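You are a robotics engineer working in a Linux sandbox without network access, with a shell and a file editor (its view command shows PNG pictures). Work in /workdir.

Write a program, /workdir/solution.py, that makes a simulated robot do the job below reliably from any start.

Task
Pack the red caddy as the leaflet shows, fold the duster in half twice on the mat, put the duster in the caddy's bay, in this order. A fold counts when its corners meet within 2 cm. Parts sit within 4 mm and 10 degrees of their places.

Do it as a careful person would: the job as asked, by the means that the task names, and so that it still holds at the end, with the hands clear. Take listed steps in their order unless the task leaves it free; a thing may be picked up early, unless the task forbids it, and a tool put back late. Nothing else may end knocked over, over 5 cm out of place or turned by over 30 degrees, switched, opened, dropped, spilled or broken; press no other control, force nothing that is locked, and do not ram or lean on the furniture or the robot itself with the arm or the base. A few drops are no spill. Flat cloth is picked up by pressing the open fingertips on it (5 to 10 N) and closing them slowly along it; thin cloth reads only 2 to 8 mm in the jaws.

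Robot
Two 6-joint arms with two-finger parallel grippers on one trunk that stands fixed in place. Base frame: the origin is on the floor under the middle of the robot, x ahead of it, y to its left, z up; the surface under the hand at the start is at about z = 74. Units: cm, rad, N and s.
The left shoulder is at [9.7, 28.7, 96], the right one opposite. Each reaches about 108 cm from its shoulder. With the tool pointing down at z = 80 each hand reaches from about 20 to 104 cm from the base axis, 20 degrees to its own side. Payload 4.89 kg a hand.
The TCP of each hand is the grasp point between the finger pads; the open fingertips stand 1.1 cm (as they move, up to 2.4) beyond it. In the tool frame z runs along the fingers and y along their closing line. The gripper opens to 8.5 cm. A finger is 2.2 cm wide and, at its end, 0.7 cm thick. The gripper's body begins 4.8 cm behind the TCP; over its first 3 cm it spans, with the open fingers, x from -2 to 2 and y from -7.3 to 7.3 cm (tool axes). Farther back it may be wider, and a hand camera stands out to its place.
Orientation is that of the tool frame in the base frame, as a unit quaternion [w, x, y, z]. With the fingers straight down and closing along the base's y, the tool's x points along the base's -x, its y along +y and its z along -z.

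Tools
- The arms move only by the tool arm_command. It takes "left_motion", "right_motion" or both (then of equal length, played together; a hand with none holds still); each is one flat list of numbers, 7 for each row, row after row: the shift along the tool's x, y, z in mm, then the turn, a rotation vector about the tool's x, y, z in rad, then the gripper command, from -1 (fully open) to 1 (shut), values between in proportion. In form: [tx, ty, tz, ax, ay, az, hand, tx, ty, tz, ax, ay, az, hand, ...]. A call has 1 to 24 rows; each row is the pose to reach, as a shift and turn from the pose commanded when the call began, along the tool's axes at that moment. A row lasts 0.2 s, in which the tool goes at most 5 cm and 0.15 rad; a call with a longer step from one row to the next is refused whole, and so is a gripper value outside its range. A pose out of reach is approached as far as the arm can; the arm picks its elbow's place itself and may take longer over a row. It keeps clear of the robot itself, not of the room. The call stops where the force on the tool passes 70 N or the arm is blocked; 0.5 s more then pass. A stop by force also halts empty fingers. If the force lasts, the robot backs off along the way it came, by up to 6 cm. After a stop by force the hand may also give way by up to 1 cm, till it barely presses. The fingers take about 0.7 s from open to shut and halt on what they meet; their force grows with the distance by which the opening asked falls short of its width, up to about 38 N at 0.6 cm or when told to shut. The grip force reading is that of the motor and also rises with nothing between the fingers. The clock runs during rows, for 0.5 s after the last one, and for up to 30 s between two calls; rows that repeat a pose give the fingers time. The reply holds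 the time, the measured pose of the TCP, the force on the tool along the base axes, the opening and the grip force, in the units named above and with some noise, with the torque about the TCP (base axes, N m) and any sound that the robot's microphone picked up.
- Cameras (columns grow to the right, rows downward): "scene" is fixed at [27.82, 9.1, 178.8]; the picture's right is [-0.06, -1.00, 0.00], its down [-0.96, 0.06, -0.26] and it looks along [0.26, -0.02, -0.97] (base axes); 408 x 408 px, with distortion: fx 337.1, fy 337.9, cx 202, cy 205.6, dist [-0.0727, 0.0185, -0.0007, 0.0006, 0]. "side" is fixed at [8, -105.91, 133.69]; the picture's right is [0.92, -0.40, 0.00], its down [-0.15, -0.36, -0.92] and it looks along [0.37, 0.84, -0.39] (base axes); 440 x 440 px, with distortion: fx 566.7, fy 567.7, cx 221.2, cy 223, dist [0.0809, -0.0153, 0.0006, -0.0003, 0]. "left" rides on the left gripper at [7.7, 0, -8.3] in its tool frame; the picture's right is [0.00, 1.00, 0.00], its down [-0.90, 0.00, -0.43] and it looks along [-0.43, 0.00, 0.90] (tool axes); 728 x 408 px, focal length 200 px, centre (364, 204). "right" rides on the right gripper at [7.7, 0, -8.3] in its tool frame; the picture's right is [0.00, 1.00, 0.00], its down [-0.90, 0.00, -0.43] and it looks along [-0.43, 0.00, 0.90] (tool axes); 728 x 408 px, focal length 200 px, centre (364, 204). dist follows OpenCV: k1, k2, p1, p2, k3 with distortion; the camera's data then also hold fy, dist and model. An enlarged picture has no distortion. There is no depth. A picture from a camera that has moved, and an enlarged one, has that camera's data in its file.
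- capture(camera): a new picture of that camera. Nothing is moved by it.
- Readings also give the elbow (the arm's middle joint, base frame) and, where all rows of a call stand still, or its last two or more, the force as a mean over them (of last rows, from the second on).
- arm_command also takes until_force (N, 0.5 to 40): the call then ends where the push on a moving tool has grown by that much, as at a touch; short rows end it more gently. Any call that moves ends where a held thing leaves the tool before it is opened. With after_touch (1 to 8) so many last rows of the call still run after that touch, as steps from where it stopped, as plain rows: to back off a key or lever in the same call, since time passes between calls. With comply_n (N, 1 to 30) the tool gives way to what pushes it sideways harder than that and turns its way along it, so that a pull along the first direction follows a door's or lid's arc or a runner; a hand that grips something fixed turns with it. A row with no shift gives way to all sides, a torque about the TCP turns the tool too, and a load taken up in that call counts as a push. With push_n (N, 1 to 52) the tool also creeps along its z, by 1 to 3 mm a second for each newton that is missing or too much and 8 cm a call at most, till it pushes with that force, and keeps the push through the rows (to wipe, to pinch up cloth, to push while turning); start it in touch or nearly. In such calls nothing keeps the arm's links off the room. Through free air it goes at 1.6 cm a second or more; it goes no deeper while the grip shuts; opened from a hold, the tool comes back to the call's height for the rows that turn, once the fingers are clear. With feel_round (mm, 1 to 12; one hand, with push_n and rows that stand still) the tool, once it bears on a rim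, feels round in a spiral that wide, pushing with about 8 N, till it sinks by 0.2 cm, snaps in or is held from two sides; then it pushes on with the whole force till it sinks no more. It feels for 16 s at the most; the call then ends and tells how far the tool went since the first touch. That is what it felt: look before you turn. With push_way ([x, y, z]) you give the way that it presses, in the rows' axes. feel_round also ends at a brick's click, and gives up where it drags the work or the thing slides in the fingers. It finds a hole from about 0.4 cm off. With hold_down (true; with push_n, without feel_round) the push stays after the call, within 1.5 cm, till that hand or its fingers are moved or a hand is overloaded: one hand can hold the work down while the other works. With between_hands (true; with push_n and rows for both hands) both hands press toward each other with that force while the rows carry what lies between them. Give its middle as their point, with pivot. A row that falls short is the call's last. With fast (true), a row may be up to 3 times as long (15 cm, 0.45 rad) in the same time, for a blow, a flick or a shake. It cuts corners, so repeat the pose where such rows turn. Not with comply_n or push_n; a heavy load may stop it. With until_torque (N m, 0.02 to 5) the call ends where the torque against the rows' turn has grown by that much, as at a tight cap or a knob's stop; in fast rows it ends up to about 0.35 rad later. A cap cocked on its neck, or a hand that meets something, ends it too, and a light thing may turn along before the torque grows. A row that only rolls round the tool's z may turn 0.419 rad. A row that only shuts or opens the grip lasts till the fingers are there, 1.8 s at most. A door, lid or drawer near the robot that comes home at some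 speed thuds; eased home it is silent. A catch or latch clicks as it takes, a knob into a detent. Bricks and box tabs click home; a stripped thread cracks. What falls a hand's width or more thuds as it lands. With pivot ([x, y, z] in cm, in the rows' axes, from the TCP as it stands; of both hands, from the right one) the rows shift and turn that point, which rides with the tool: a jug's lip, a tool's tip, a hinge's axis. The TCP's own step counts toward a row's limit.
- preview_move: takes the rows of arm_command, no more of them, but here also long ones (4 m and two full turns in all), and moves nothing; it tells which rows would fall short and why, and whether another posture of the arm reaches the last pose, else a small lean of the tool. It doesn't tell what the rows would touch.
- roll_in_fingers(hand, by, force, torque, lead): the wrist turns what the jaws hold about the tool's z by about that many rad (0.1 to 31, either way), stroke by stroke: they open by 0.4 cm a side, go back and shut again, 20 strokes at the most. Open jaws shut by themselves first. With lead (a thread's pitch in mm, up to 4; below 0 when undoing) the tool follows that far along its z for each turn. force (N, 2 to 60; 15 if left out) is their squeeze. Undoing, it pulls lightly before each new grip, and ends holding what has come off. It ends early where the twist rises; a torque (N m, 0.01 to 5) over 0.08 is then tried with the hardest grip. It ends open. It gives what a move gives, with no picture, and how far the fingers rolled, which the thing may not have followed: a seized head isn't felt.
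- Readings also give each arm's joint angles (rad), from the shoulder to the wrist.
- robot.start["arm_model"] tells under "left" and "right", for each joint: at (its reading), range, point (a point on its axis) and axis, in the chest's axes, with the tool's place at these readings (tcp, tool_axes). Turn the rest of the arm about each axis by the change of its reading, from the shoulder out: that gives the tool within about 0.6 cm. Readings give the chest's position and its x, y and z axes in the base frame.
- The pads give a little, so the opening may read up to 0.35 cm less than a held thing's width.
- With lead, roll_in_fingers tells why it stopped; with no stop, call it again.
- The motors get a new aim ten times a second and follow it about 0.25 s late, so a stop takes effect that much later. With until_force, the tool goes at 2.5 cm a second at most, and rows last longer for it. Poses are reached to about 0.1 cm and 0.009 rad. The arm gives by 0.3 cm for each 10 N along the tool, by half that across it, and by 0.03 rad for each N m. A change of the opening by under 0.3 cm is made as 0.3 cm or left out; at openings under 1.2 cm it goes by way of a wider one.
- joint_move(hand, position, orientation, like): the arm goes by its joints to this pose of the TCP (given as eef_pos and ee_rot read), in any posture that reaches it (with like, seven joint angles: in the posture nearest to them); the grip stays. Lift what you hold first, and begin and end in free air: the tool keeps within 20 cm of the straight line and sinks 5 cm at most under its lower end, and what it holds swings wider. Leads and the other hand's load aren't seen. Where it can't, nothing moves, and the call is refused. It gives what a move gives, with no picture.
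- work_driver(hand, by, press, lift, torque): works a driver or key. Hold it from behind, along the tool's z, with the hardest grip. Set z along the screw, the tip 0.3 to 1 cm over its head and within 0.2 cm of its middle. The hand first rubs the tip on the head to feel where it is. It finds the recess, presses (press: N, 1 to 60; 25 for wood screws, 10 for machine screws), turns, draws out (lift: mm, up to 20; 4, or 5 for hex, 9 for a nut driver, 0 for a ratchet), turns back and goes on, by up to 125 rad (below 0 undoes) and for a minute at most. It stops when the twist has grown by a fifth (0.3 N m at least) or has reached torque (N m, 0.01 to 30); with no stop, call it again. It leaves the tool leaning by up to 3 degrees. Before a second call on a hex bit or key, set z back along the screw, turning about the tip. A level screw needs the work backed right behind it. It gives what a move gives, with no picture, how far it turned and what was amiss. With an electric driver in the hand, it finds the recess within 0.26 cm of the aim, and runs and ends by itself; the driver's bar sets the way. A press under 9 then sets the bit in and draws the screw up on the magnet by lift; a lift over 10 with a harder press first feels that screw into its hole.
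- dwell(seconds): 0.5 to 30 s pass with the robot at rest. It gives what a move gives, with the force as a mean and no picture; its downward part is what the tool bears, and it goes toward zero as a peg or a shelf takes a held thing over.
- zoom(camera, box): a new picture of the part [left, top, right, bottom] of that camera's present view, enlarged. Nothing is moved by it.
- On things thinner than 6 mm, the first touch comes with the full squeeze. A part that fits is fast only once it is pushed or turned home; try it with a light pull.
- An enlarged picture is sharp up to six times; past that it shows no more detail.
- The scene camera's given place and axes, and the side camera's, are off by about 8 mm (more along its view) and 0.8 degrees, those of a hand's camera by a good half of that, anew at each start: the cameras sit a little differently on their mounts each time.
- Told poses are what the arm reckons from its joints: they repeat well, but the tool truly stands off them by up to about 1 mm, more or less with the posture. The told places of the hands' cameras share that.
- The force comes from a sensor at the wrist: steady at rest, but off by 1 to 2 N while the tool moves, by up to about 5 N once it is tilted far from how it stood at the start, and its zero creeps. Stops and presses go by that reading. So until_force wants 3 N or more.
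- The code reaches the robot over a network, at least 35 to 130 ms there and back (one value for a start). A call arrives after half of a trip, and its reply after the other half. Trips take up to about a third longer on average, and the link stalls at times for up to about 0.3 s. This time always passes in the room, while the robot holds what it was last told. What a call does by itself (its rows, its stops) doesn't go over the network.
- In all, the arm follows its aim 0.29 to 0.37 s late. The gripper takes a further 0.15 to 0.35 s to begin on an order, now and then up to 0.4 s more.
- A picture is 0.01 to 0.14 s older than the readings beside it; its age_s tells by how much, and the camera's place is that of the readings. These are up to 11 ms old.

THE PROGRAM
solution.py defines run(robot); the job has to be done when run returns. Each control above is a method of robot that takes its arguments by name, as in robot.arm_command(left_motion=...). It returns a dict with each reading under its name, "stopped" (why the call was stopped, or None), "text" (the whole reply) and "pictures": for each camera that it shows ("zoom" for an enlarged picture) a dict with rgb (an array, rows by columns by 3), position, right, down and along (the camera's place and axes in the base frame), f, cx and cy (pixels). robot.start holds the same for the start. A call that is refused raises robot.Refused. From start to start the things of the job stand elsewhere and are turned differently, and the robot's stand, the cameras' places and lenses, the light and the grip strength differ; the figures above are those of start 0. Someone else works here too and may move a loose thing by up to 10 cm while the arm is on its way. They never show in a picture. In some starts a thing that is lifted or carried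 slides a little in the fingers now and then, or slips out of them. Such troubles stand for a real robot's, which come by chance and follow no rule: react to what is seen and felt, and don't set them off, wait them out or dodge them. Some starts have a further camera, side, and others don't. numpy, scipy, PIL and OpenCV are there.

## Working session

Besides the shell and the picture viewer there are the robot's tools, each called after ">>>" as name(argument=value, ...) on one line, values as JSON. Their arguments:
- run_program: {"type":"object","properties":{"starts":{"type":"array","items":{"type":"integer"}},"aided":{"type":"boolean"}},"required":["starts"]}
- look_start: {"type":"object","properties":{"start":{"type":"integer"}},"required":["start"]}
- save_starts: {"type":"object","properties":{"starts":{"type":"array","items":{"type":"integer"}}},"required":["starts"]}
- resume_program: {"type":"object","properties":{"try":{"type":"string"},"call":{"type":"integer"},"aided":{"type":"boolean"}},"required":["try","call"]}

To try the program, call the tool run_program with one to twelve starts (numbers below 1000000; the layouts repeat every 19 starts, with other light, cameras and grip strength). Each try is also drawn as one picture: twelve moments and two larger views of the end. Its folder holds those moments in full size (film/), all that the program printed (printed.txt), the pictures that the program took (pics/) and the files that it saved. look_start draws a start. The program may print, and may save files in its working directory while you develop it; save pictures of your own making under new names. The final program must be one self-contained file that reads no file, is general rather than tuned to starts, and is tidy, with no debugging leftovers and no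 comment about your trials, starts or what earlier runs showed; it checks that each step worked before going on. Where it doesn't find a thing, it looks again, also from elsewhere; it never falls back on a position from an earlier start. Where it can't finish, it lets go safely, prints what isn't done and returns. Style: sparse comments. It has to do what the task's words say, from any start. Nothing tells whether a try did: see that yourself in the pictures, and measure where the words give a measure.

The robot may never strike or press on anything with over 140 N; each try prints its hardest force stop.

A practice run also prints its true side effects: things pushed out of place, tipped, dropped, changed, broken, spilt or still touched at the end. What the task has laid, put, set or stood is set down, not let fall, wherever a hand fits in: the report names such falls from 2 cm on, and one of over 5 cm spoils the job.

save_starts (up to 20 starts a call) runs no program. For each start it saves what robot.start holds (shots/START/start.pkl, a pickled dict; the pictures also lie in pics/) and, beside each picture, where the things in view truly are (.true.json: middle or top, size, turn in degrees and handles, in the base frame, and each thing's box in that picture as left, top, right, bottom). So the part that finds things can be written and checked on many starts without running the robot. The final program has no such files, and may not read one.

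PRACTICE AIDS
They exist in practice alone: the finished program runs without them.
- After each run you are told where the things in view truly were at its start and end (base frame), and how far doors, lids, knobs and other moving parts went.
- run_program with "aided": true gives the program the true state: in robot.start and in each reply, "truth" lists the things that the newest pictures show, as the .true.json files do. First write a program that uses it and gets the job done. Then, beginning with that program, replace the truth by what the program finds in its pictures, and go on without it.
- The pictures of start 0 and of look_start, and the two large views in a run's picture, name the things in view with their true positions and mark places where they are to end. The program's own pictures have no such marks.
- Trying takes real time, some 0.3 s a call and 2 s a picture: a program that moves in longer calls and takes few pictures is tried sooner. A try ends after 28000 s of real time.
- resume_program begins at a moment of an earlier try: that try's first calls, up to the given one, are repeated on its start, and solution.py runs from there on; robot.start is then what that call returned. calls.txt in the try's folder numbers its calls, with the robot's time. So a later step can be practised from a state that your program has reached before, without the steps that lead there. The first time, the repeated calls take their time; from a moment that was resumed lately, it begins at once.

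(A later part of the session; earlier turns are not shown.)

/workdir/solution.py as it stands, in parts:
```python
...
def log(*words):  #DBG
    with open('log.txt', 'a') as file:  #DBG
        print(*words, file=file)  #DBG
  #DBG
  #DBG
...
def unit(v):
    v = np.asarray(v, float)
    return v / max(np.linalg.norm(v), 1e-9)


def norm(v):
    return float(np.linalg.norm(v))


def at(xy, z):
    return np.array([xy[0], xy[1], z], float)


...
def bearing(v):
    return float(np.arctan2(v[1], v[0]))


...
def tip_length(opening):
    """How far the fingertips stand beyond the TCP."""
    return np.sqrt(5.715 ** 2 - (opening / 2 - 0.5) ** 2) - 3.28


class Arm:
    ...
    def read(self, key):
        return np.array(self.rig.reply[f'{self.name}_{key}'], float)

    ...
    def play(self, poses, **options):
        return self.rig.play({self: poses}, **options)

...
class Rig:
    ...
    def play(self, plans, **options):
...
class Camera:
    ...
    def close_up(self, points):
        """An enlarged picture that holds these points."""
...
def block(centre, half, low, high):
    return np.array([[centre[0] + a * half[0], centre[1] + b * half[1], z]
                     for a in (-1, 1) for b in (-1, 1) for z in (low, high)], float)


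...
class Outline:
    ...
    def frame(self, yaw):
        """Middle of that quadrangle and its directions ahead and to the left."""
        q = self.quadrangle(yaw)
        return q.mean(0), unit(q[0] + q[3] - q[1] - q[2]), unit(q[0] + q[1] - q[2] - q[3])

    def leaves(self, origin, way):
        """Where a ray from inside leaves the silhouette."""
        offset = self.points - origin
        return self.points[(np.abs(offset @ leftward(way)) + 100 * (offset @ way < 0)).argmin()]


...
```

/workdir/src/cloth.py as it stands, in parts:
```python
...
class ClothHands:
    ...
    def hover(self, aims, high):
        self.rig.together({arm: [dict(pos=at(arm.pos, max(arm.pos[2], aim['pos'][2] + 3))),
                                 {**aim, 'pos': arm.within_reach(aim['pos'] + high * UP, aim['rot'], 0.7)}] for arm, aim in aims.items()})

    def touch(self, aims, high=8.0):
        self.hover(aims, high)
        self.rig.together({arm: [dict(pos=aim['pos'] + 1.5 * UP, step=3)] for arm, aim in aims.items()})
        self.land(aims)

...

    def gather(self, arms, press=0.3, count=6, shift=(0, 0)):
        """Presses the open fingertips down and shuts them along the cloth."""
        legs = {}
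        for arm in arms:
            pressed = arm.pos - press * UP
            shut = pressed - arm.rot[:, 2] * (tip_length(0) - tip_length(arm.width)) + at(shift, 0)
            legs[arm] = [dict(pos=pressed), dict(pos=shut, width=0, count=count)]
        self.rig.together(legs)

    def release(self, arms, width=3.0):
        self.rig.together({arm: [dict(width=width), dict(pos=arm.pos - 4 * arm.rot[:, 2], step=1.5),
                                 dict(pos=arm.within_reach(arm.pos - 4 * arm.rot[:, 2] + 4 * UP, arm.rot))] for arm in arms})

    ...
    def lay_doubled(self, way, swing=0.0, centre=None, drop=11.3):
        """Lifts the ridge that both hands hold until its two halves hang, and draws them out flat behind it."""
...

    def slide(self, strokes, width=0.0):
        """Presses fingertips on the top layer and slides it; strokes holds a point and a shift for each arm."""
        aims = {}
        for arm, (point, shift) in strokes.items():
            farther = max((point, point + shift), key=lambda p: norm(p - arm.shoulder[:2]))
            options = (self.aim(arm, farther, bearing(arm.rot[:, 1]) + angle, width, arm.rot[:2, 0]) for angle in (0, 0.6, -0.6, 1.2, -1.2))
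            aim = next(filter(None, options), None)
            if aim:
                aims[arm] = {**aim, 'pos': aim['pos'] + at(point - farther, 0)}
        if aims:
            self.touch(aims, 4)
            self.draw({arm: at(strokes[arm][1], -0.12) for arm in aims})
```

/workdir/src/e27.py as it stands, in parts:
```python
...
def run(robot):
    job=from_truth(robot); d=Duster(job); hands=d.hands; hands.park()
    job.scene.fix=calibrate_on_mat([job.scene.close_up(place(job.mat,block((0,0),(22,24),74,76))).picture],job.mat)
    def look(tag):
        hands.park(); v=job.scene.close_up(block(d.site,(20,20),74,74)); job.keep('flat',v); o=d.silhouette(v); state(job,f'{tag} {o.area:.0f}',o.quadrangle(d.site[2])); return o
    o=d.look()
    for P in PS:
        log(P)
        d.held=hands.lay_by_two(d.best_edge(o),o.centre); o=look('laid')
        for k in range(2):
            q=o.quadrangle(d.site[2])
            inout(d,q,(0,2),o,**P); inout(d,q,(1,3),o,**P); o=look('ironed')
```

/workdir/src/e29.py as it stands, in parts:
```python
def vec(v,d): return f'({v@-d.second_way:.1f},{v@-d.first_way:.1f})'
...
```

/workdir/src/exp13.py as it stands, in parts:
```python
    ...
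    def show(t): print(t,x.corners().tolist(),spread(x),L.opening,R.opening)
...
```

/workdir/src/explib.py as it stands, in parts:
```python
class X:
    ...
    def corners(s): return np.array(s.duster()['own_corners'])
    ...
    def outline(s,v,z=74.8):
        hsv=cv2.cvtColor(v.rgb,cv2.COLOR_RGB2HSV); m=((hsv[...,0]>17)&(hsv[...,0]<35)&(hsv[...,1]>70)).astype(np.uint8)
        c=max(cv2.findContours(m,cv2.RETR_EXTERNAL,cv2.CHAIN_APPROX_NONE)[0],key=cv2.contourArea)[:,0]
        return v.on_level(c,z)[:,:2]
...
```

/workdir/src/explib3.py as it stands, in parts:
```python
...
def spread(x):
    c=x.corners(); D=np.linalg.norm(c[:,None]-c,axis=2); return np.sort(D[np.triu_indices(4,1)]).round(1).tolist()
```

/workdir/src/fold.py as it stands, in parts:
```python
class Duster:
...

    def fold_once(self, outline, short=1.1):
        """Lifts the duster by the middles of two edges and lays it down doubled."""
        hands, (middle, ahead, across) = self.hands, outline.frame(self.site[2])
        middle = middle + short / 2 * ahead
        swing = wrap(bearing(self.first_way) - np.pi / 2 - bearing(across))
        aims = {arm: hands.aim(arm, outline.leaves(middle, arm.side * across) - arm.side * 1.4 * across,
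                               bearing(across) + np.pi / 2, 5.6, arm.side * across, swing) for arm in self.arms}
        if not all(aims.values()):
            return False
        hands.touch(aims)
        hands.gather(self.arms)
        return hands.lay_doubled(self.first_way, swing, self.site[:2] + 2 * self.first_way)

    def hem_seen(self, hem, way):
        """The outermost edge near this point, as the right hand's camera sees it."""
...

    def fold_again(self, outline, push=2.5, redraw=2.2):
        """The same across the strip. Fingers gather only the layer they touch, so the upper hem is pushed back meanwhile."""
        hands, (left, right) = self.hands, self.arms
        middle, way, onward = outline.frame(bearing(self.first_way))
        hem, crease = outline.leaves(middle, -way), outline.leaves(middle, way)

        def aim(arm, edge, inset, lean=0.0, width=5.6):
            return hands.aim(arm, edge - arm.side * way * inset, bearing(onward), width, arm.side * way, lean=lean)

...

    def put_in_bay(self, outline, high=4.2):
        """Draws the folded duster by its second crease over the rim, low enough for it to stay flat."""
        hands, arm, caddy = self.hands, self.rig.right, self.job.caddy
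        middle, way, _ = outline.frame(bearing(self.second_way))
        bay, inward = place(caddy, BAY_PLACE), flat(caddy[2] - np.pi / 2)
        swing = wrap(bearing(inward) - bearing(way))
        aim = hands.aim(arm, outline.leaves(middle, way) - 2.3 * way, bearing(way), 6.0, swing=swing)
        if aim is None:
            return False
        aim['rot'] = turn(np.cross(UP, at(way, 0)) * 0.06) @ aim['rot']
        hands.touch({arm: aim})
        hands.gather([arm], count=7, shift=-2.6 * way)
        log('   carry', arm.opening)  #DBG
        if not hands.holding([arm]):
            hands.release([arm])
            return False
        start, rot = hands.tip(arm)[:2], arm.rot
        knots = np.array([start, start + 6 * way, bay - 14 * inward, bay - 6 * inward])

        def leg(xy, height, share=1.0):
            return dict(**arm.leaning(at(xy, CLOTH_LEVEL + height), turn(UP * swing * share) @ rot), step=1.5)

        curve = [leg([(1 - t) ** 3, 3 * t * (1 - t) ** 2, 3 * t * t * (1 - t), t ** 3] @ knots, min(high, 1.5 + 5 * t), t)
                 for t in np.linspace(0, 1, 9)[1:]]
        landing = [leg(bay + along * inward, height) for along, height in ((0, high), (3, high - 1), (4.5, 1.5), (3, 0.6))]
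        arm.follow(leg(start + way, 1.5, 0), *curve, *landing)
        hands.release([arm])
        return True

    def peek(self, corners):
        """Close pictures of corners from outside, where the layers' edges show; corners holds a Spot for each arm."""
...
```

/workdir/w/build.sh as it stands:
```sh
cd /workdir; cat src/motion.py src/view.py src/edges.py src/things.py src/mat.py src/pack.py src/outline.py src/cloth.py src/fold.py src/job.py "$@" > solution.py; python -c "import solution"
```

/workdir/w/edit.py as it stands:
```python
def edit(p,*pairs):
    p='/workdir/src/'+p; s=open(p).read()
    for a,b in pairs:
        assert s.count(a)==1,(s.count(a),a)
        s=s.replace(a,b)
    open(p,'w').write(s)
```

```bash
cd /workdir; cat src/job.py src/dbg.py src/e29.py src/outline.py
```

```text
class Job:
    def __init__(self, robot):
        self.rig = Rig(robot)
        self.scene, self.hand_camera = Camera(self.rig, 'scene'), Camera(self.rig, 'right', self.rig.right)
        self.left_camera = Camera(self.rig, 'left', self.rig.left)
        self.caddy = self.mat = None
        self.packer = Packer(self)

    def stand_aside(self, arm):
        arm.follow(dict(pos=at(arm.pos, max(arm.pos[2], 104))), dict(pos=[36, arm.side * 60, 106], rot=tool_down(0)))

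    def sightings(self):
        """Pictures of the table, the cheapest first."""
        if self.caddy is not None:
            self.packer.look_from_above(self.caddy, 28)
        yield self.hand_camera.whole()
        yield self.scene.whole()
        self.stand_aside(self.rig.right)
        yield self.scene.whole()
        for spot in ((55, -30), (75, -30), (60, 0)):
            self.rig.right.move([*spot, 108], tool_down(0), hold=1)
            yield self.hand_camera.whole()

    def find_caddy(self):
        for view in self.sightings():
            caddy = spot_caddy(view)
            if caddy is None:
                continue
            self.packer.look_from_above(caddy, 28, caddy[2])
            self.caddy = spot_caddy(self.hand_camera.whole())
            if self.caddy is not None:
                return
        raise Failed('the caddy was not found')

    def find_mat(self):
        for aside in (28, 0, -28):
            self.packer.look_from_above(place(self.caddy, (0, aside)), 32, width=0.0)
            self.mat = spot_mat(self.hand_camera.whole(), self.caddy)
            if self.mat is not None:
                return
        raise Failed('the mat was not found')

    def pack_caddy(self):
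        self.find_caddy()
        home = self.caddy
        self.packer.slide_caddy(self.packer.nearest_workplace())
        self.packer.calibrate()
        self.find_mat()
        log('mat', self.mat, 'home', home)  #DBG
        self.packer.pack_all()
        self.packer.slide_caddy(home)

    def truth(self):  #DBG
        return {t['name']: t for t in self.rig.reply.get('truth', [])}  #DBG

    def note(self, tag, part):  #DBG
        t = self.truth().get(part.name)  #DBG
        log(part.name[:8], tag, 't', self.rig.reply['clock'], 'w', self.rig.right.opening, f'lean {tilt(self.rig.right.rot):.2f}', part.pos.round(2), *([(t['centre'] - part.pos).round(2), t['yaw'], t['tilt']] if t else []))  #DBG


def run(robot):
    job = Job(robot)
    try:
        job.stand_aside(job.rig.left)
        job.pack_caddy()
    except Failed as trouble:
        print(f'Not done: {trouble}.')


import pickle
def _truth(s): return {t['name']: t for t in s.rig.reply.get('truth', [])}
def _corners(s):
    d=_truth(s).get('duster'); return np.array(d['own_corners'],float) if d else None
def _spread(s):
    c=_corners(s)
    if c is None: return None
    return np.sort(np.linalg.norm(c[:,None]-c,axis=2)[np.triu_indices(4,1)]).round(1).tolist()
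def _show(s,tag):
    d=_truth(s).get('duster') or {}
    c=_corners(s); f=getattr(s,'frame',None)
    if c is None or f is None: return log(tag,'t',s.rig.reply['clock'],d.get('own_corners'),d.get('lies_open'),_spread(s))
    o,a,b,names=f
    log(tag,f"t{s.rig.reply['clock']:.0f}",' '.join(f"{names[i]}({(c[i,:2]-o)@a:.1f},{(c[i,:2]-o)@b:.1f},{c[i,2]-74.5:.1f})" for i in sorted(range(4),key=lambda i:names[i])),_spread(s)[-1] if _spread(s)[-1]<12 else _spread(s)[:2])
def _rel(s,a):
    c=_corners(s)
    if c is None: return ''
    d=c-(a.read('eef_pos')+a.rot[:,2]*2.4)
    return [(i,(a.rot.T@d[i]).round(1).tolist()) for i in range(4) if norm(d[i])<5]
REC=[]
def _keep(s,tag,view,**more):
    pic={k:v for k,v in view.picture.items() if k!='rgb'}
    pic['png']=cv2.imencode('.png',view.rgb)[1]
    REC.append(dict(tag=tag,pic=pic,origin=view.origin,axes=view.axes,c=_corners(s),t=s.rig.reply['clock'],mat=s.mat,caddy=s.caddy,**more))
    pickle.dump(REC,open('rec.pkl','wb'))
Job.corners,Job.spread,Job.show,Job.rel,Job.keep=_corners,_spread,_show,_rel,_keep
def from_truth(robot):
    job=Job(robot); job.scene.whole(); T=_truth(job)
    job.mat=np.r_[T['mat']['top'][:2],np.radians(T['mat']['yaw']+90)]
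    c=T['breakdown caddy']; job.caddy=np.r_[c['centre'][:2],np.radians(c['yaw']+90)]
    for a in (job.rig.left,job.rig.right): a.width=a.opening
    return job

def name_corners(job,way):
    """T/B by height within each pair; a = leading end in fold 2."""
    c=job.corners(); on=np.array([-way[1],way[0]]); order=np.argsort(c[:,:2]@on); names={}
    for end,pair in (('b',order[:2]),('a',order[2:])):
        lo,hi=sorted(pair,key=lambda i:c[i,2]); names[lo]='B'+end; names[hi]='T'+end
    return names
def strip_setup(robot,flipb=False):
    job=from_truth(robot); d=Duster(job); job.side=Camera(job.rig,'side'); job.lcam=Camera(job.rig,'left',job.rig.left)
    d.park()
    v=job.scene.close_up(place(job.mat,block((0,0),(22,22),74,76))); job.scene.fix=calibrate_on_mat([v.picture],job.mat)
    way=heading(job.mat[2]+0.75*np.pi)[:2]; on=np.array([-way[1],way[0]])
    names=name_corners(job,way)
    if flipb: names={i:{'Tb':'Bb','Bb':'Tb'}.get(n,n) for i,n in names.items()}
    job.ix={n:i for i,n in names.items()}
    job.frame=(job.mat[:2],-on,-way,names); job.show('start')
    return job,d,d.outline(View(v.picture,job.scene.fix)),way,on
def stack_setup(robot,names={0:'Bb',1:'Tb',2:'Ta',3:'Ba'}):
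    job=from_truth(robot); d=Duster(job); job.side=Camera(job.rig,'side')
    v=job.scene.close_up(place(job.mat,block((0,0),(22,22),74,76))); job.scene.fix=calibrate_on_mat([v.picture],job.mat)
    way=heading(job.mat[2]+0.75*np.pi)[:2]; on=np.array([-way[1],way[0]])
    job.ix={n:i for i,n in names.items()}
    job.frame=(job.mat[:2],-on,-way,names); job.show('start')
    return job,d,d.outline(View(v.picture,job.scene.fix)),way,on

def vec(v,d): return f'({v@-d.second_way:.1f},{v@-d.first_way:.1f})'
def cycle(job,d,near,rng,names=None):
    L,R=d.arms; hands=d.hands; job.frame=None; way,on=d.first_way,d.second_way
    def top(tag,o,h=12): job.keep(tag,job.scene.close_up(block(o.centre,(h,h),74,75)),names=names,outline=o.points)
    if names is None:
        o=d.spread_out(near); top('flat',o,18)
        c=job.corners(); l=local(np.r_[o.centre,d.site[2]],c); s=[norm(c[i,:2]-c[(i+1)%4,:2]) for i in range(4)]
        names={i:('T' if l[i,0]>0 else 'B')+('b' if l[i,1]>0 else 'a') for i in range(4)}
        if len(set(names.values()))<4: log('BAD NAMES'); names=dict(enumerate(('Ta','Tb','Ba','Bb')))
        log('FLAT',names,np.round(s,1),'diag %.1f %.1f'%(norm(c[0,:2]-c[2,:2]),norm(c[1,:2]-c[3,:2])),'z',(c[:,2]-74.6).round(1))
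        job.frame=(d.site[:2],-on,-way,names); d.held=None
        if not d.fold_once(o): return log('FAIL fold_once')
    job.ix=ix={n:i for i,n in names.items()}; job.frame=(d.site[:2],-on,-way,names)
    o=d.look(); job.show(f'FOLD1 {o.area:.0f}'); top('strip',o,16)
    if not 330<o.area<440: return
    q=o.quadrangle(bearing(way)); spots={R:Spot(q[1],bearing(way-on)),L:Spot(q[2],bearing(on+way))}; end={R:'a',L:'b'}
    for a,v in zip(spots,d.peek(spots)): job.keep('f1'+end[a],v,names=names,spot=(spots[a].point,-flat(spots[a].inward)),outline=o.points)
    if job.spread()[1]>3: return
    hands.park()
    P={k:v[rng.integers(len(v))] for k,v in VAR.items()}; log('VAR',P)
    if not d.fold_again(o,**P): return log('FAIL fold_again')
    o=d.look(); job.show(f'FOLD2 {o.area:.0f}'); top('packet',o)
    if o.area>260: return
    spot=Spot(o.quadrangle(bearing(way))[2],bearing(on+way))
    def peek(tag,arm): job.keep(tag,d.peek({arm:spot})[0],names=names,spot=(spot.point,-flat(spot.inward)),outline=o.points)
    peek('f2',L)
    c=job.corners(); out=-flat(spot.inward); rest=c[[ix[n] for n in ('Ta','Ba','Bb')],:2]
    err=(rest.max(0)+rest.min(0))/2-c[ix['Tb'],:2]; err=err+out*max(0.3,0.3-err@out)
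    if norm(err)<4:
        hands.slide({L:(c[ix['Tb'],:2]-0.9*out,err)}); job.show(f' nudged by {vec(err,d)}')
        peek('f2',L)
    o=d.look(); job.show(f'TIDY2 {o.area:.0f}')
    if job.spread()[-1]>3: return
    if not d.put_in_bay(o): return log('FAIL bay')
    bay=place(job.caddy,BAY_PLACE); job.frame=(bay,flat(job.caddy[2]+np.pi/2),flat(job.caddy[2]),names)
    o=d.look(bay); job.show(f'BAY {o.area:.0f}'); top('inbay',o)
    spot=Spot(o.quadrangle(job.caddy[2])[0],job.caddy[2]+1.25*np.pi)
    peek('bay',R)
    return bay
def run(robot):
    names=None
    if robot.start['clock']>5:
        job=from_truth(robot); names=globals().get('NAMES'); job.hand_camera.fix=np.array(FIX)
    else: job=Job(robot); job.stand_aside(job.rig.left); job.pack_caddy(); log('PACKED',job.rig.reply['clock'],'FIX',job.hand_camera.fix.round(3).tolist())
    d=Duster(job); d.hands.park()
    job.scene.fix=calibrate_on_mat([job.scene.close_up(place(job.mat,block((0,0),(22,24),74,76))).picture],job.mat)
    near=place(job.mat,(10,30)) if robot.start['clock']<5 else None; rng=np.random.default_rng(int(job.rig.reply['clock']*100))
    for k in range(CYCLES):
        if k and job.rig.reply['clock']>UNTIL: break
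        try: near=cycle(job,d,near,rng,names); names=None
        except Failed as e: log('FAILED',e); break


DUSTER_SIDE, CLOTH_LEVEL = 27.8, TABLE + MAT_TOP


def yellow(rgb):
    hsv = cv2.cvtColor(cv2.GaussianBlur(rgb, (0, 0), 0.8), cv2.COLOR_RGB2HSV)
    return ((hsv[..., 0] > 16) & (hsv[..., 0] < 38) & (hsv[..., 1] > 70)).astype(np.uint8)


def flat(angle):
    return heading(angle)[:2]


def leftward(way):
    return np.array([-way[1], way[0]])


class Spot:
    """A point on the duster's edge, with the bearing from it into the cloth."""

    def __init__(self, point, inward):
        self.point, self.inward = np.array(point, float), float(inward)


class Outline:
    """The duster's silhouette, counter-clockwise in even steps."""
    STEP = 0.25

    def __init__(self, points):
        area = cv2.contourArea(points.astype(np.float32), oriented=True)
        points = gaussian_filter1d(points if area > 0 else points[::-1], 1.0, axis=0, mode='wrap')
        closed = np.vstack([points, points[:1]])
        run = np.r_[0, np.linalg.norm(np.diff(closed, axis=0), axis=1).cumsum()]
        steps = np.arange(0, run[-1], self.STEP)
        self.points = np.stack([np.interp(steps, run, closed[:, i]) for i in (0, 1)], 1)
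        moments = cv2.moments(self.points.astype(np.float32))
        self.area, self.centre = abs(area), np.array([moments['m10'], moments['m01']]) / moments['m00']

    def point(self, k, onward=0.0):
        return self.points[(k + np.round(np.divide(onward, self.STEP)).astype(int)) % len(self.points)]

    def nearest(self, point):
        return int(np.linalg.norm(self.points - point, axis=1).argmin())

    def corner(self, k, span=4.0):
        """Inner angle and inward bisector at point k."""
        ahead, behind = self.point(k, span) - self.point(k, 0.5), self.point(k, -span) - self.point(k, -0.5)
        first = np.arctan2(ahead[..., 1], ahead[..., 0])
        angle = (np.arctan2(behind[..., 1], behind[..., 0]) - first) % (2 * np.pi)
        return angle, first + angle / 2

    def spot(self, k, span=3.0):
        return Spot(self.point(k), self.corner(k, span)[1])

    def tips(self, bluntest=2.6):
        index = np.arange(len(self.points))
        bulge = np.linalg.norm(self.points - (self.point(index, 2.0) + self.point(index, -2.0)) / 2, axis=1)
        bulge[self.corner(index, 2.0)[0] > np.pi] = 0
        peaks = index[(bulge == maximum_filter1d(bulge, 21, mode='wrap')) & (bulge > 0)]
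        return [k for k in peaks if self.corner(k)[0] < bluntest]

    def straight(self, k, way, tolerance=0.8):
        """How far the outline runs straight on from point k."""
        for length in np.arange(3, 45, 0.5):
            run = self.point(k, way * np.arange(1, length, 0.5)) - self.point(k, way * 1.0)
            if np.abs(run @ leftward(unit(run[-1]))).max() > tolerance:
                break
        return length - 1

    def ends(self):
        """The two points that lie farthest apart."""
        first = self.nearest(self.points[np.linalg.norm(self.points - self.centre, axis=1).argmax()])
        second = int(np.linalg.norm(self.points - self.points[first], axis=1).argmax())
        return int(np.linalg.norm(self.points - self.points[second], axis=1).argmax()), second

    def apex(self):
        """The point farthest from the line between the ends."""
        first, second = (self.point(k) for k in self.ends())
        return int(np.abs((self.points - first) @ leftward(unit(second - first))).argmax())

    def quadrangle(self, yaw):
        """Corners of the quadrangle that fits the straight parts, seen along yaw: far left, near left, near right, far right."""
        centre, _, angle = cv2.minAreaRect(self.points.astype(np.float32))
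        pose = np.array([*centre, yaw + wrap(np.radians(angle) - yaw, np.pi / 2)])
        points = local(pose, self.points)
        half, lines = np.abs(points).max(0), []
        for axis, sign in ((0, 1), (1, 1), (0, -1), (1, -1)):
            on = points[(sign * points[:, axis] > 0.3 * half[axis]) & (np.abs(points[:, 1 - axis]) < 0.7 * half[1 - axis])]
            slope, offset = theilslopes(on[:, axis], on[:, 1 - axis], method='joint')[:2] if len(on) > 4 else (0, sign * half[axis])
            lines.append([*np.roll([1, -slope], axis), offset])
        pairs = np.stack([lines, np.roll(lines, -1, 0)], 1)
        return place(pose, np.linalg.solve(pairs[..., :2], pairs[..., 2:])[..., 0])

    def frame(self, yaw):
        """Middle of that quadrangle and its directions ahead and to the left."""
        q = self.quadrangle(yaw)
        return q.mean(0), unit(q[0] + q[3] - q[1] - q[2]), unit(q[0] + q[1] - q[2] - q[3])

    def leaves(self, origin, way):
        """Where a ray from inside leaves the silhouette."""
        offset = self.points - origin
        return self.points[(np.abs(offset @ leftward(way)) + 100 * (offset @ way < 0)).argmin()]
```

```bash
cd /workdir; cat src/motion.py src/view.py src/mat.py; cat w/see3.sh w/ds.py w/edit.py; nproc
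```

```text
import re
from functools import cached_property, lru_cache
from itertools import product

import numpy as np
import cv2
from scipy.ndimage import gaussian_filter1d, maximum_filter1d
from scipy.optimize import least_squares
from scipy.spatial.transform import Rotation
from scipy.stats import theilslopes

UP = np.array([0.0, 0.0, 1.0])
FULL_OPEN = 8.5
ARM_LENGTH, WRIST_OFFSET, WRIST_LINK, WRIST_TO_TCP = 81.7, 13.4, 10.0, 24.2


def log(*words):  #DBG
    with open('log.txt', 'a') as file:  #DBG
        print(*words, file=file)  #DBG
  #DBG
  #DBG
class Failed(Exception):
    pass


def unit(v):
    v = np.asarray(v, float)
    return v / max(np.linalg.norm(v), 1e-9)


def norm(v):
    return float(np.linalg.norm(v))


def at(xy, z):
    return np.array([xy[0], xy[1], z], float)


def heading(angle):
    return np.array([np.cos(angle), np.sin(angle), 0.0])


def bearing(v):
    return float(np.arctan2(v[1], v[0]))


def wrap(angle, period=2 * np.pi):
    return (angle + period / 2) % period - period / 2


def turn(rotvec):
    return Rotation.from_rotvec(rotvec).as_matrix()


def rotvec(matrix):
    return Rotation.from_matrix(matrix).as_rotvec()


def tool_down(yaw, lean=0.0):
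    """Tool axes with the fingers down; lean > 0 swings them away from the camera's side."""
    return turn(UP * yaw) @ turn([0, -lean, 0]) @ np.diag([-1.0, 1.0, -1.0])


def tip_length(opening):
    """How far the fingertips stand beyond the TCP."""
    return np.sqrt(5.715 ** 2 - (opening / 2 - 0.5) ** 2) - 3.28


class Arm:
    def __init__(self, rig, name):
        self.rig, self.name = rig, name
        self.width = FULL_OPEN
        self.side = 1 if name == 'left' else -1
        joints = np.array(rig.reply['arm_model'][name]['point'], float)
        self.shoulder = joints[0] + rig.reply['chest position']
        self.sync()

    def read(self, key):
        return np.array(self.rig.reply[f'{self.name}_{key}'], float)

    def measured(self):
        w, x, y, z = self.read('ee_rot')
        return self.read('eef_pos'), Rotation.from_quat([x, y, z, w]).as_matrix()

    def sync(self):
        self.pos, self.rot = self.measured()

    @property
    def opening(self):
        return float(self.read('opening'))

    def radial(self, pos):
        """Bearing of the arm's plane when the wrist is over pos."""
        out = (pos - self.shoulder)[:2]
        return bearing(out) + self.side * np.arcsin(min(1, WRIST_OFFSET / norm(out)))

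    def slack(self, pos, rot):
        """Reach to spare at this tool pose."""
        wrist = pos - WRIST_TO_TCP * rot[:, 2]
        across = heading(self.radial(wrist) + np.pi / 2)
        span = wrist - WRIST_LINK * unit(np.cross(rot[:, 2], across)) - self.shoulder
        return ARM_LENGTH - norm(span - across * (span @ across))

    def within_reach(self, pos, rot, spare=2.0):
        pos = np.array(pos, float)
        for _ in range(80):
            if self.slack(pos, rot) >= spare:
                break
            pos -= at(unit((pos - self.shoulder)[:2]), 0)
        return pos

    def roll(self, pos, rot):
        """Turn of the wrist's last joint from its middle."""
        wrist = pos - WRIST_TO_TCP * rot[:, 2]
        link = unit(np.cross(rot[:, 2], heading(self.radial(wrist) + np.pi / 2)))
        return float(np.arctan2(link @ rot[:, 1], -link @ rot[:, 0]))

    def leaning(self, tip, rot, spare=2.0, most=1.2):
        """The pose that holds the shut fingertips at `tip`, leaned outward as far as the reach asks."""
        axis = heading(self.radial(tip) - np.pi / 2)
        for lean in np.arange(0, most, 0.04):
            leaned = turn(axis * lean) @ rot
            pos = tip - leaned[:, 2] * tip_length(0)
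            if self.slack(pos, leaned) >= spare:
                break
        return dict(pos=pos, rot=leaned)

    def hull(self, pos, rot):
        """Balls (x, y, z, radius) that cover the hand, its camera, the wrist and the forearm."""
        x, y, z = rot.T
        wrist = pos - WRIST_TO_TCP * z
        across = heading(self.radial(wrist) + np.pi / 2)
        knee = wrist - WRIST_LINK * unit(np.cross(z, across))
        cuff = knee + self.side * WRIST_OFFSET * across
        span = cuff - self.shoulder
        rise = np.sqrt(max(41 ** 2 - span @ span / 4, 0))
        elbow = self.shoulder + span * 0.52 + rise * unit(np.cross(span, across))
        rods = [(pos + 1.5 * z, pos - 4 * z, 2.0), (pos - 7 * z - 3.5 * y, pos - 7 * z + 3.5 * y, 2.7),
                (pos - 9 * z, wrist - 2 * z, 4.4), (pos + 7.7 * x - 9.5 * z, pos + 4 * x - 13 * z, 2.7),
                (wrist, knee, 4.5), (knee, cuff, 5.5), (cuff, elbow, 5.5)]
        return np.array([[*(a + (b - a) * t), radius] for a, b, radius in rods
                         for t in np.linspace(0, 1, int(norm(b - a) / radius) + 2)])

    def rows(self, poses):
        out = []
        for pos, rot, width in poses:
            out += [*(10 * self.rot.T @ (pos - self.pos)), *rotvec(self.rot.T @ rot),
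                    np.clip(1 - 2 * width / FULL_OPEN, -1, 1)]
        return [round(float(v), 5) for v in out]

    def line(self, pos=None, rot=None, width=None, step=4.5, count=None, start=None):
        p0, r0, w0 = start or (self.pos, self.rot, self.width)
        p1 = p0 if pos is None else np.asarray(pos, float)
        r1 = r0 if rot is None else rot
        w1 = w0 if width is None else width
        roll = 0.0
        if norm(rotvec(r0.T @ r1)) > 1.5:
            roll = self.roll(p1, r1) - self.roll(p0, r0)
        swing = rotvec(r0.T @ r1 @ turn(-UP * roll))
        count = max(count or 1, int(np.ceil(max(norm(p1 - p0) / step, (norm(swing) + abs(roll)) / 0.145))))
        return [(p0 + (p1 - p0) * t, r0 @ turn(swing * t) @ turn(UP * roll * t), w0 + (w1 - w0) * t)
                for t in np.arange(1, count + 1) / count]

    def play(self, poses, **options):
        return self.rig.play({self: poses}, **options)

    def path(self, *legs):
        poses = []
        for leg in legs:
            poses += self.line(**leg, start=poses[-1] if poses else None)
        return poses

    def follow(self, *legs, **options):
        return self.play(self.path(*legs), **options)

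    def move(self, pos=None, rot=None, width=None, step=4.5, count=None, hold=0, **options):
        poses = self.line(pos, rot, width, step, count)
        return self.play(poses + poses[-1:] * hold, **options)


class Rig:
    def __init__(self, robot):
        self.robot = robot
        self.reply = robot.start
        self.left, self.right = Arm(self, 'left'), Arm(self, 'right')
        self.soft_work = False

    def clearance(self, left, right):
        a, b = self.left.hull(*left[:2]), self.right.hull(*right[:2])
        return float((np.linalg.norm(a[:, None, :3] - b[:, :3], axis=2) - a[:, None, 3] - b[:, 3]).min())

    def in_step(self, legs):
        """Poses for several arms that pass each of their legs at the same time."""
        plans = {arm: [] for arm in legs}
        for stage in zip(*legs.values()):
            starts = [poses[-1] if poses else None for poses in plans.values()]
            count = max(len(arm.line(**leg, start=start)) for arm, leg, start in zip(legs, stage, starts))
            for arm, leg, start in zip(legs, stage, starts):
                plans[arm] += arm.line(**{**leg, 'count': count}, start=start)
        return plans

    def together(self, legs, **options):
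        return self.play(self.in_step(legs), **options)

    def play(self, plans, **options):
        length = max(map(len, plans.values()))
        plans = {arm: poses + poses[-1:] * (length - len(poses)) for arm, poses in plans.items()}
        while any(plans.values()):
            chunk = {arm: poses[:24] for arm, poses in plans.items()}
            motions = {f'{arm.name}_motion': arm.rows(poses) for arm, poses in chunk.items()}
            self.reply = self.robot.arm_command(**motions, **options)
            stopped = self.reply['stopped']
            if stopped and 'until_force' not in options and self.soft_work:  #DBG
                log('   STOP', stopped[:90])  #DBG
            let_go = self.soft_work and re.search(r'row (\d+).*held thing left', stopped or '')
            if let_go:
                rest = {arm: poses[int(let_go[1]) - 1:] for arm, poses in plans.items()}
                for arm in chunk:
                    arm.sync()
                back = self.in_step({arm: [dict(zip(('pos', 'rot', 'width'), poses[0]))] for arm, poses in rest.items()})
                plans = {arm: back[arm] + poses[1:] for arm, poses in rest.items()}
                continue
            plans = {arm: poses[24:] for arm, poses in plans.items()}
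            for arm, poses in chunk.items():
                arm.pos, arm.rot, arm.width = poses[-1]
                if norm(arm.read('eef_pos') - arm.pos) > 0.8 and norm(arm.read('contact_force')) < 10:
                    stopped = stopped or 'short of its aim'
            if stopped or 'push_n' in options:
                for arm in chunk:
                    arm.sync()
            if stopped:
                return stopped
        return None


class View:
    """A picture with its camera; `fix` is a small turn and shift in the camera's own axes."""

    def __init__(self, picture, fix=np.zeros(6)):
        self.picture, self.rgb = picture, picture['rgb']
        axes = np.array([picture['right'], picture['down'], picture['along']], float).T
        self.axes = axes @ turn(fix[:3])
        self.origin = np.array(picture['position'], float) + axes @ fix[3:]
        self.focal = np.array([picture['f'], picture.get('fy', picture['f'])])
        self.centre = np.array([picture['cx'], picture['cy']]) - 0.5
        self.dist = np.array(picture.get('dist', np.zeros(5)), float)
        self.size = np.array(self.rgb.shape[1::-1])

    @cached_property
    def tones(self):
        return cv2.GaussianBlur(np.log(self.rgb.astype(np.float32) + 40), (0, 0), 1.0)

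    def distort(self, p):
        k1, k2, p1, p2, k3 = self.dist
        x, y = p[..., 0], p[..., 1]
        r2 = np.minimum(x * x + y * y, 2.0)
        gain = 1 + r2 * (k1 + r2 * (k2 + r2 * k3))
        return np.stack([x * gain + 2 * p1 * x * y + p2 * (r2 + 2 * x * x),
                         y * gain + p1 * (r2 + 2 * y * y) + 2 * p2 * x * y], -1)

    def project(self, points):
        local = (np.asarray(points, float) - self.origin) @ self.axes
        p = local[..., :2] / np.maximum(local[..., 2:], 1e-3)
        return (self.distort(p) if self.dist.any() else p) * self.focal + self.centre

    def rays(self, pixels):
        seen = p = (np.asarray(pixels, float) - self.centre) / self.focal
        for _ in range(5 if self.dist.any() else 0):
            p = p + seen - self.distort(p)
        return np.concatenate([p, np.ones_like(p[..., :1])], -1) @ self.axes.T

    def on_level(self, pixels, z):
        rays = self.rays(pixels)
        return self.origin + rays * ((z - self.origin[2]) / np.minimum(rays[..., 2:], -1e-3))


def sample(image, pixels):
    pixels = np.asarray(pixels, np.float32)
    flat = pixels.reshape(-1, pixels.shape[-2], 2)
    values = cv2.remap(image, flat[..., 0], flat[..., 1], cv2.INTER_LINEAR, borderMode=cv2.BORDER_REPLICATE)
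    return values.reshape(pixels.shape[:-1] + image.shape[2:])


def in_picture(view, pixels, margin=2):
    return ((pixels > margin) & (pixels < view.size - 1 - margin)).all(-1)


def outside(points, size):
    """Signed distance from a rectangle (two sizes) or a circle (one size) about the origin."""
    if len(size) == 1:
        return np.linalg.norm(points, axis=-1) - size[0] / 2
    q = np.abs(points) - np.array(size) / 2
    return np.linalg.norm(np.maximum(q, 0), axis=-1) + np.minimum(q.max(-1), 0)


class Camera:
    def __init__(self, rig, name, arm=None):
        self.rig, self.name, self.arm = rig, name, arm
        self.first = rig.robot.start['pictures'].get(name) or rig.robot.capture(camera=name)['pictures'][name]
        self.fix = np.zeros(6)
        if arm:
            pos, rot = arm.measured()
            self.mount = {key: rot.T @ self.first[key] for key in ('right', 'down', 'along')}
            self.offset = rot.T @ (self.first['position'] - pos)

    def present(self):
        picture = dict(self.first)
        if self.arm:
            pos, rot = self.arm.measured()
            picture.update({key: rot @ axis for key, axis in self.mount.items()}, position=pos + rot @ self.offset)
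        return View(picture, self.fix)

    def whole(self):
        return View(self.rig.robot.capture(camera=self.name)['pictures'][self.name], self.fix)

    def close_up(self, points):
        """An enlarged picture that holds these points."""
        view = self.present()
        pixels = np.clip(view.project(points), 0, view.size)
        low, high = pixels.min(0), pixels.max(0)
        share = max(((high - low) / view.size).max(), 1 / 6)
        if share > 0.9:
            return self.whole()
        half = view.size * share / 2
        middle = np.clip((low + high) / 2, half, view.size - half)
        box = [int(round(v)) for v in (*(middle - half), *(middle + half))]
        return View(self.rig.robot.zoom(camera=self.name, box=box)['pictures']['zoom'], self.fix)


def place(pose, points):
    """From the flat frame (x, y, yaw) of a thing to the base frame."""
    points = np.array(points, float)
    c, s = np.cos(pose[2]), np.sin(pose[2])
    points[..., :2] = points[..., :2] @ np.array([[c, s], [-s, c]]) + pose[:2]
    return points


def local(pose, points):
    c, s = np.cos(pose[2]), np.sin(pose[2])
    return (np.asarray(points, float)[..., :2] - pose[:2]) @ np.array([[c, -s], [s, c]])


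def block(centre, half, low, high):
    return np.array([[centre[0] + a * half[0], centre[1] + b * half[1], z]
                     for a in (-1, 1) for b in (-1, 1) for z in (low, high)], float)


def room_left(points, obstacles):
    return min(float(np.maximum(outside(local(pose, points), size), points[..., 2] - top).min())
               for pose, size, top in obstacles)


def blueness(rgb):
    rgb = rgb.astype(np.float32) + 8
    return (rgb[..., 2] - rgb[..., 0]) / (rgb[..., 2] + rgb[..., 0])


def spot_mat(view, caddy):
    """The mat's place: a rectangle near the caddy that is greyer than the blue top around it."""
    blue, points = top_view(view, blueness(view.rgb) + 2, caddy, 70, TABLE)
    light = top_view(view, view.tones.mean(2), caddy, 70, TABLE)[0]
    from_caddy = outside(local(caddy, points), CADDY_SIZE)
    beside = (from_caddy > 2) & (from_caddy < 10) & (blue > 2.05)
    if beside.sum() < 50:
        return None
    greyer = np.percentile(blue[beside], 70) - blue
    alike = np.abs(light - np.median(light[beside])) < 0.3
    top, grey = np.float32(alike & (np.abs(greyer) < 0.07)), np.float32(alike & (greyer > 0.07) & (greyer < 0.28))
    steps = np.stack(np.meshgrid(*[np.arange(-28, 28.1, 0.5)] * 2, indexing='ij'), -1)
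    found = []
    for yaw in caddy[2] + np.arange(-0.3, 0.31, 0.05):
        away = outside(local([0, 0, yaw], steps), MAT_SIZE)
        outer, inner = (away > 0) & (away < 2), (away < 0) & (away > -3)
        score = (cv2.filter2D(top, -1, np.float32(outer / outer.sum() - inner / inner.sum()))
                 + cv2.filter2D(grey, -1, np.float32(inner / inner.sum()))) * (from_caddy > 14)
        found.append((score.max(), [*points.reshape(-1, 2)[score.argmax()], yaw]))
    score, mat = max(found)
    log('   mat', score)  #DBG
    return fit_mat(view, np.array(mat)) if score > 0.8 else None


def mat_edges(view, mat, search):
    """Per side of the mat: its outward normal, the height of the edge seen, and pixels on that edge."""
    blue = cv2.GaussianBlur(blueness(view.rgb), (0, 0), 0.8)
    pitch = 0.45 * norm(view.origin - at(mat, TABLE)) / view.focal[0]
    steps = np.arange(-search - 17 * pitch, search + 17 * pitch, pitch)
    found = []
    for axis, sign in ((0, 1), (0, -1), (1, 1), (1, -1)):
        out = np.eye(2)[axis] * sign
        z = TABLE + (0 if local(mat, view.origin) @ out > MAT_SIZE[axis] / 2 else MAT_TOP)
        lines = np.zeros((40, len(steps), 3)) + [0, 0, z]
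        lines[..., axis] = sign * (MAT_SIZE[axis] / 2 + steps)
        lines[..., 1 - axis] = np.linspace(-0.46, 0.46, 40)[:, None] * MAT_SIZE[1 - axis]
        pixels = view.project(place(mat, lines))
        profile = sample(blue, pixels)
        rise = np.where(in_picture(view, pixels[:, 8:]) & in_picture(view, pixels[:, :-8]) & (profile[:, :-8] > -0.08),
                        profile[:, 8:] - profile[:, :-8], 0)[:, 12:-12]
        points = []
        for row, k in enumerate(rise.argmax(1) + 16):
            inner, outer = profile[row, k - 10:k - 5].mean(), profile[row, k + 6:k + 11].mean()
            if 0.06 < outer - inner < 0.3 and inner > -0.08 and rise[row].max() > 0.04:
                share = np.clip((outer - profile[row, k - 5:k + 6]) / (outer - inner), 0, 1).sum()
                points.append([np.interp(k - 5.5 + share, np.arange(len(steps)), pixels[row, :, i]) for i in (0, 1)])
        if len(points) > 5:
            found.append((out, z, np.array(points)))
    return found


def mat_misfit(view, mat, edges):
    return np.concatenate([local(mat, view.on_level(pixels, z)) @ out - np.abs(out) @ MAT_SIZE / 2
                           for out, z, pixels in edges])


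def fit_mat(view, mat):
    for search in (3.0, 1.0, 0.4):
        edges = mat_edges(view, mat, search)
        if len(edges) < 3:
            return None
        mat = least_squares(lambda x: mat_misfit(view, x, edges), mat, loss='cauchy', f_scale=search / 6).x
    return mat


def calibrate_on_mat(pictures, mat):
    fix = np.zeros(6)
    for search in (3.5, 1.2, 0.4):
        edges = [mat_edges(View(p, fix), mat, search) for p in pictures]
        if sum(map(len, edges)) < 3:
            return None

        def misfit(x):
            return np.concatenate([mat_misfit(View(p, x), mat, e) for p, e in zip(pictures, edges) if e]
                                  + [0.07 * x / FIX_SPREAD])
        fix = least_squares(misfit, fix, loss='cauchy', f_scale=search / 4).x
    return fix
cd /workdir; d=$(ls -d runs/* | tail -1); cut -c1-170 $d/log.txt
python3 - <<E
import cv2,pickle,numpy as np
R=pickle.load(open('$d/rec.pkl','rb'))
ims=[cv2.imdecode(r['pic']['png'],1)[...,::-1] for r in R if r['tag'] in '${1:-touched hang end}'.split()]
ims=[i[:,110:620] if i.shape[1]>600 else i for i in ims]
ims=[cv2.resize(i,(i.shape[1]*${2:-260}//i.shape[0],${2:-260}),interpolation=cv2.INTER_AREA) for i in ims]; n=${3:-99}
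rows=[np.hstack(ims[i:i+n]) for i in range(0,len(ims),n)]; W=max(r.shape[1] for r in rows)
cv2.imwrite("w/a.png",np.vstack([np.pad(r,((0,0),(0,W-r.shape[1]),(0,0))) for r in rows]))
E
import pickle,glob,cv2,numpy as np
exec(open('/workdir/w/lib.py').read())
exec(open('/workdir/src/outline.py').read())
def load(pattern,tags):
    out=[]
    for f in sorted(glob.glob(f'/workdir/runs/{pattern}/rec.pkl')):
        for i,r in enumerate(pickle.load(open(f,'rb'))):
            if r['tag'] in tags:
                p=dict(r['pic']); p['rgb']=cv2.imdecode(p.pop('png'),1)
                v=View(p); v.origin=r['origin']; v.axes=r['axes']; r['view']=v; r['id']=f.split('/')[-2]+f':{i}'; out.append(r)
    return out
def sheet(ims,n,out='/workdir/w/a.png'):
    rows=[np.hstack(ims[i:i+n]) for i in range(0,len(ims),n)]; W=max(r.shape[1] for r in rows)
    cv2.imwrite(out,np.vstack([np.pad(r,((0,0),(0,W-r.shape[1]),(0,0))) for r in rows])[...,::-1])
def edit(p,*pairs):
    p='/workdir/src/'+p; s=open(p).read()
    for a,b in pairs:
        assert s.count(a)==1,(s.count(a),a)
        s=s.replace(a,b)
    open(p,'w').write(s)
2
```

```bash
cd /workdir; python3 - <<'E'
exec(open('w/edit.py').read())
s=open('src/cloth.py').read()
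a=s.index("    def gather("); b=s.index("    def release(")
s=s[:a]+'''    def gather(self, arms, press=0.3, count=6, lag=0, shift=(0, 0)):
        """Presses the open fingertips down and shuts them along the cloth; the hand rises `lag` rows after them as they lengthen."""
        shares = np.clip(np.arange(-lag, count + lag + 1) / count, 0, 1)
        self.rig.play({arm: [(arm.pos + at(np.multiply(shift, late), -press)
                              - arm.rot[:, 2] * (tip_length(arm.width * (1 - late)) - tip_length(arm.width)), arm.rot, arm.width * (1 - share))
                             for late, share in zip(shares, shares[lag:])] for arm in arms})

'''+s[b:]
s=s.replace("def slide(self, strokes, width=0.0):","def slide(self, strokes, width=0.0, press=0.12):").replace("at(strokes[arm][1], -0.12)","at(strokes[arm][1], -press)")
open('src/cloth.py','w').write(s)
s=open('src/fold.py').read()
a=s.index("    def fold_again("); b=s.index("    def put_in_bay(")
s=s[:a]+'''    def fold_again(self, outline, inset=1.65, lean=0.4, shift=-0.2):
        """The same across the strip. Fingers gather only what they touch, so one hand leans onto the bare rim of the lower layer."""
        hands, (left, right) = self.hands, self.arms
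        middle, way, onward = outline.frame(bearing(self.first_way))
        hem, crease = (outline.leaves(middle + shift * onward, side * way) for side in (-1, 1))

        def aim(arm, edge, inset, lean):
            return hands.aim(arm, edge - arm.side * way * inset, bearing(onward), 5.6, arm.side * way, lean=lean)

        aims = {left: aim(left, crease, 1.6, 0.35), right: aim(right, hem, 1, lean)}
        if not all(aims.values()):
            return False
        hands.hover(aims, 8)
        hands.hover(aims, 3)
        aims[right] = aim(right, self.hem_seen(hem, way), inset, lean) or aims[right]
        hands.touch(aims, 3)
        hands.gather(self.arms, 0.25, 12, 2)
        self.job.show(f'  gathered {[a.opening for a in self.arms]}')  #DBG
        self.job.keep('gath', self.job.hand_camera.close_up(block(hem, (7, 7), 74, 76)))  #DBG
        return hands.lay_doubled(onward, 0, self.site[:2] + 5 * onward)

'''+s[b:]
open('src/fold.py','w').write(s)
edit('fold.py',("def fold_once(self, outline, short=1.1):","def fold_once(self, outline, short=1.1, slow=1):"),
 ("        hands.gather(self.arms)\n        return hands.lay_doubled(self.first_way","        hands.gather(self.arms, *((0.25, 12, 2) if slow else ()))\n        return hands.lay_doubled(self.first_way"))
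edit('e29.py',("        if not d.fold_once(o): return","        P=pick(VAR1); log('VAR1',P)\n        if not d.fold_once(o,**P): return"),
 ("    if names is None:\n        o=d.spread","    def pick(V): return {k:v[rng.integers(len(v))] for k,v in V.items()}\n    if names is None:\n        o=d.spread"),
 ("P={k:v[rng.integers(len(v))] for k,v in VAR.items()}","P=pick(VAR)"),
 ("    if job.spread()[1]>3: return\n","    if job.spread()[1]>3.5: return\n"),
 ("""    err=(rest.max(0)+rest.min(0))/2-c[ix['Tb'],:2]; err=err+out*max(0.3,0.3-err@out)
    if norm(err)<4:
        hands.slide({L:(c[ix['Tb'],:2]-0.9*out,err)}); job.show(f' nudged by {vec(err,d)}')
        peek('f2',L)
""","""    for k in range(2):
        c=job.corners(); rest=c[[ix[n] for n in ('Ta','Ba','Bb')],:2]
        err=(rest.max(0)+rest.min(0))/2-c[ix['Tb'],:2]; P=pick(VAR3)
        if not 0.7<norm(err)<4: break
        err=unit(err+0.3*out)*min(norm(err),P['most'])
        hands.slide({L:(c[ix['Tb'],:2]-P['inset']*out,err)},press=P['press']); job.show(f' nudged by {vec(err,d)} {list(P.values())}')
        peek('f2',L)
"""),
 ("    if job.spread()[-1]>3: return\n","    if job.spread()[-1]>3 or job.rig.reply['clock']<UNTIL: return\n"))
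E
cat > w/p.py <<'E'
FIX=[-0.006, 0.013, -0.0, 0.408, 0.086, 0.407]; CYCLES=4; UNTIL=800
VAR1=dict(short=(0.9,1.3),slow=(0,1)); VAR=dict(inset=(1.35,1.65)); VAR3=dict(inset=(1.5,2.5),press=(-0.03,0.08),most=(1.0,1.5))
E
cp w/p.py w/p_batch.py; sed -i 's/CYCLES=4; UNTIL=800/CYCLES=1; UNTIL=0/' w/p.py
sh w/build.sh src/dbg.py src/e29.py w/p.py; python3 -c "import ast;ast.parse(open('solution.py').read())"
```

```text
(no output)
```

>>> resume_program(try="083_start7", call=111, aided=true)

```text
start 7: the program ran to its end; ended at 431 s after 65 calls; force stops 0; side effects: none; picture: runs/109_start7/film.png
truly, at the start (base frame, cm): breakdown caddy middle [61.5, -28.5, 75.3], turned -90.0 degrees; chain lube can middle [71.0, -8.5, 79.4], turned -90.0 degrees; brake fluid bottle middle [71.0, 13.5, 78.4], turned -90.0 degrees; bulb carton middle [71.0, 2.5, 77.3], turned -90.0 degrees; patch tin middle [60.5, 2.5, 75.7], turned -90.0 degrees; fuse carton middle [50.5, -8.5, 75.6], turned -90.0 degrees; tape roll middle [60.5, 13.5, 75.4], turned -90.0 degrees; spark plug carton middle [60.5, -8.5, 75.6], turned -90.0 degrees; box spanner middle [50.5, 7.5, 75.5], turned -90.0 degrees; duster middle [77.4, 34.6, 76.0], its own corners [[70.3, 40.4, 75.8], [75.2, 34.4, 74.3], [72.9, 29.0, 74.1], [83.1, 41.6, 74.1]], 24% lying open; mat top [60.5, 2.5, 74.5], turned -90.0 degrees; caddy's bay top [52.9, -28.5, 74.3], turned -90.0 degrees; rubber mat middle [60.5, 2.5, 74.2], turned -90.0 degrees
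truly, at the end (base frame, cm): breakdown caddy middle [61.5, -28.5, 75.3], turned -90.0 degrees; chain lube can middle [76.0, -22.3, 80.3], turned -90.0 degrees; brake fluid bottle middle [76.1, -28.5, 79.3], turned -90.0 degrees; bulb carton middle [76.2, -34.7, 78.2], turned -90.0 degrees; patch tin middle [70.0, -22.3, 76.6], turned -91.0 degrees; fuse carton middle [70.0, -28.7, 76.5], turned -90.0 degrees; tape roll middle [70.1, -34.8, 76.3], turned -90.0 degrees; spark plug carton middle [64.4, -23.9, 76.5], turned -90.0 degrees; box spanner middle [64.5, -33.4, 76.9], turned -90.0 degrees; duster middle [62.2, -0.8, 76.1], its own corners [[59.4, -7.3, 74.6], [71.1, 9.3, 75.6], [66.0, -3.0, 76.4], [64.8, -0.3, 75.7]], 23% lying open; mat top [60.5, 2.5, 74.5], turned -90.0 degrees; caddy's bay top [52.9, -28.5, 74.3], turned -90.0 degrees; rubber mat middle [60.5, 2.5, 74.2], turned -90.0 degrees; leaflet middle [91.4, -4.9, 87.3], turned -89.0 degrees
```

```bash
cd /workdir; sh w/see3.sh "f1a f1b hem gath packet f2 inbay bay" 300 4
```

```text
round 0 area 775 t 297.8 [[47.0, -11.4, 74.6], [47.5, 16.3, 74.6], [75.1, 16.0, 75.3], [74.8, -11.1, 74.6]] 1.0 [27.1, 27.6, 27.7, 27.8, 38.7, 39.3]
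   sides [27.5 27.4 27.9 28.3] gaps [0.2 0.3 0.3 0.4] 0.5 skew -0.2
  iron 0.49
round 0 area 776 t 321.4 [[47.0, -11.4, 74.6], [47.5, 16.3, 74.6], [75.1, 16.0, 75.2], [74.8, -11.1, 74.6]] 1.0 [27.1, 27.6, 27.7, 27.8, 38.7, 39.3]
   sides [27.5 27.4 27.9 28.3] gaps [0.3 0.3 0.3 0.4] 0.5 skew -0.2
  iron 0.53
round 0 area 776 t 346.1 [[47.0, -11.5, 74.6], [47.5, 16.3, 74.6], [75.1, 16.0, 75.3], [74.8, -11.2, 74.6]] 1.0 [27.2, 27.6, 27.8, 27.8, 38.7, 39.3]
   sides [27.5 27.4 27.9 28.3] gaps [0.3 0.3 0.3 0.4] 0.5 skew -0.2
FLAT {0: 'Ba', 1: 'Bb', 2: 'Tb', 3: 'Ta'} [27.8 27.6 27.2 27.8] diag 39.3 38.7 z [0.  0.  0.7 0. ]
VAR1 {'short': 0.9, 'slow': 0}
   ridge [0.29, 0.23]
   hang t372 Ba(-13.3,15.4,3.7) Bb(14.2,15.5,5.2) Ta(-13.0,15.6,3.8) Tb(14.2,16.9,5.4) [0.3, 1.4]
   laid [0.29, 0.23] t379 Ba(-13.3,5.7,0.1) Bb(14.4,4.2,0.7) Ta(-13.2,5.5,0.3) Tb(14.2,4.3,1.3) [0.3, 0.6]
FOLD1 393 t386 Ba(-13.3,5.7,0.1) Bb(14.4,4.2,0.7) Ta(-13.2,5.7,0.3) Tb(14.3,4.4,1.3) [0.2, 0.6]
VAR {'inset': 1.35}
  gathered [0.73, 0.29] t416 Ba(-12.8,4.5,0.2) Bb(13.9,3.8,0.6) Ta(-10.5,5.2,0.1) Tb(11.7,5.2,1.2) [2.4, 2.6]
   ridge [0.73, 0.29]
   STOP stopped in row 5 (left hand): the held thing left the tool; the commanded pose is now the 
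   hang t422 Ba(-6.4,7.4,0.1) Bb(13.9,3.8,0.6) Ta(14.3,1.0,4.4) Tb(12.4,10.0,7.1) [4.8, 9.1]
   laid [0.0, 0.29] t429 Ba(-6.4,7.4,0.1) Bb(13.5,4.2,1.2) Ta(2.2,6.2,1.3) Tb(1.1,9.0,2.0) [3.1, 7.9]
FAIL fold_again
```

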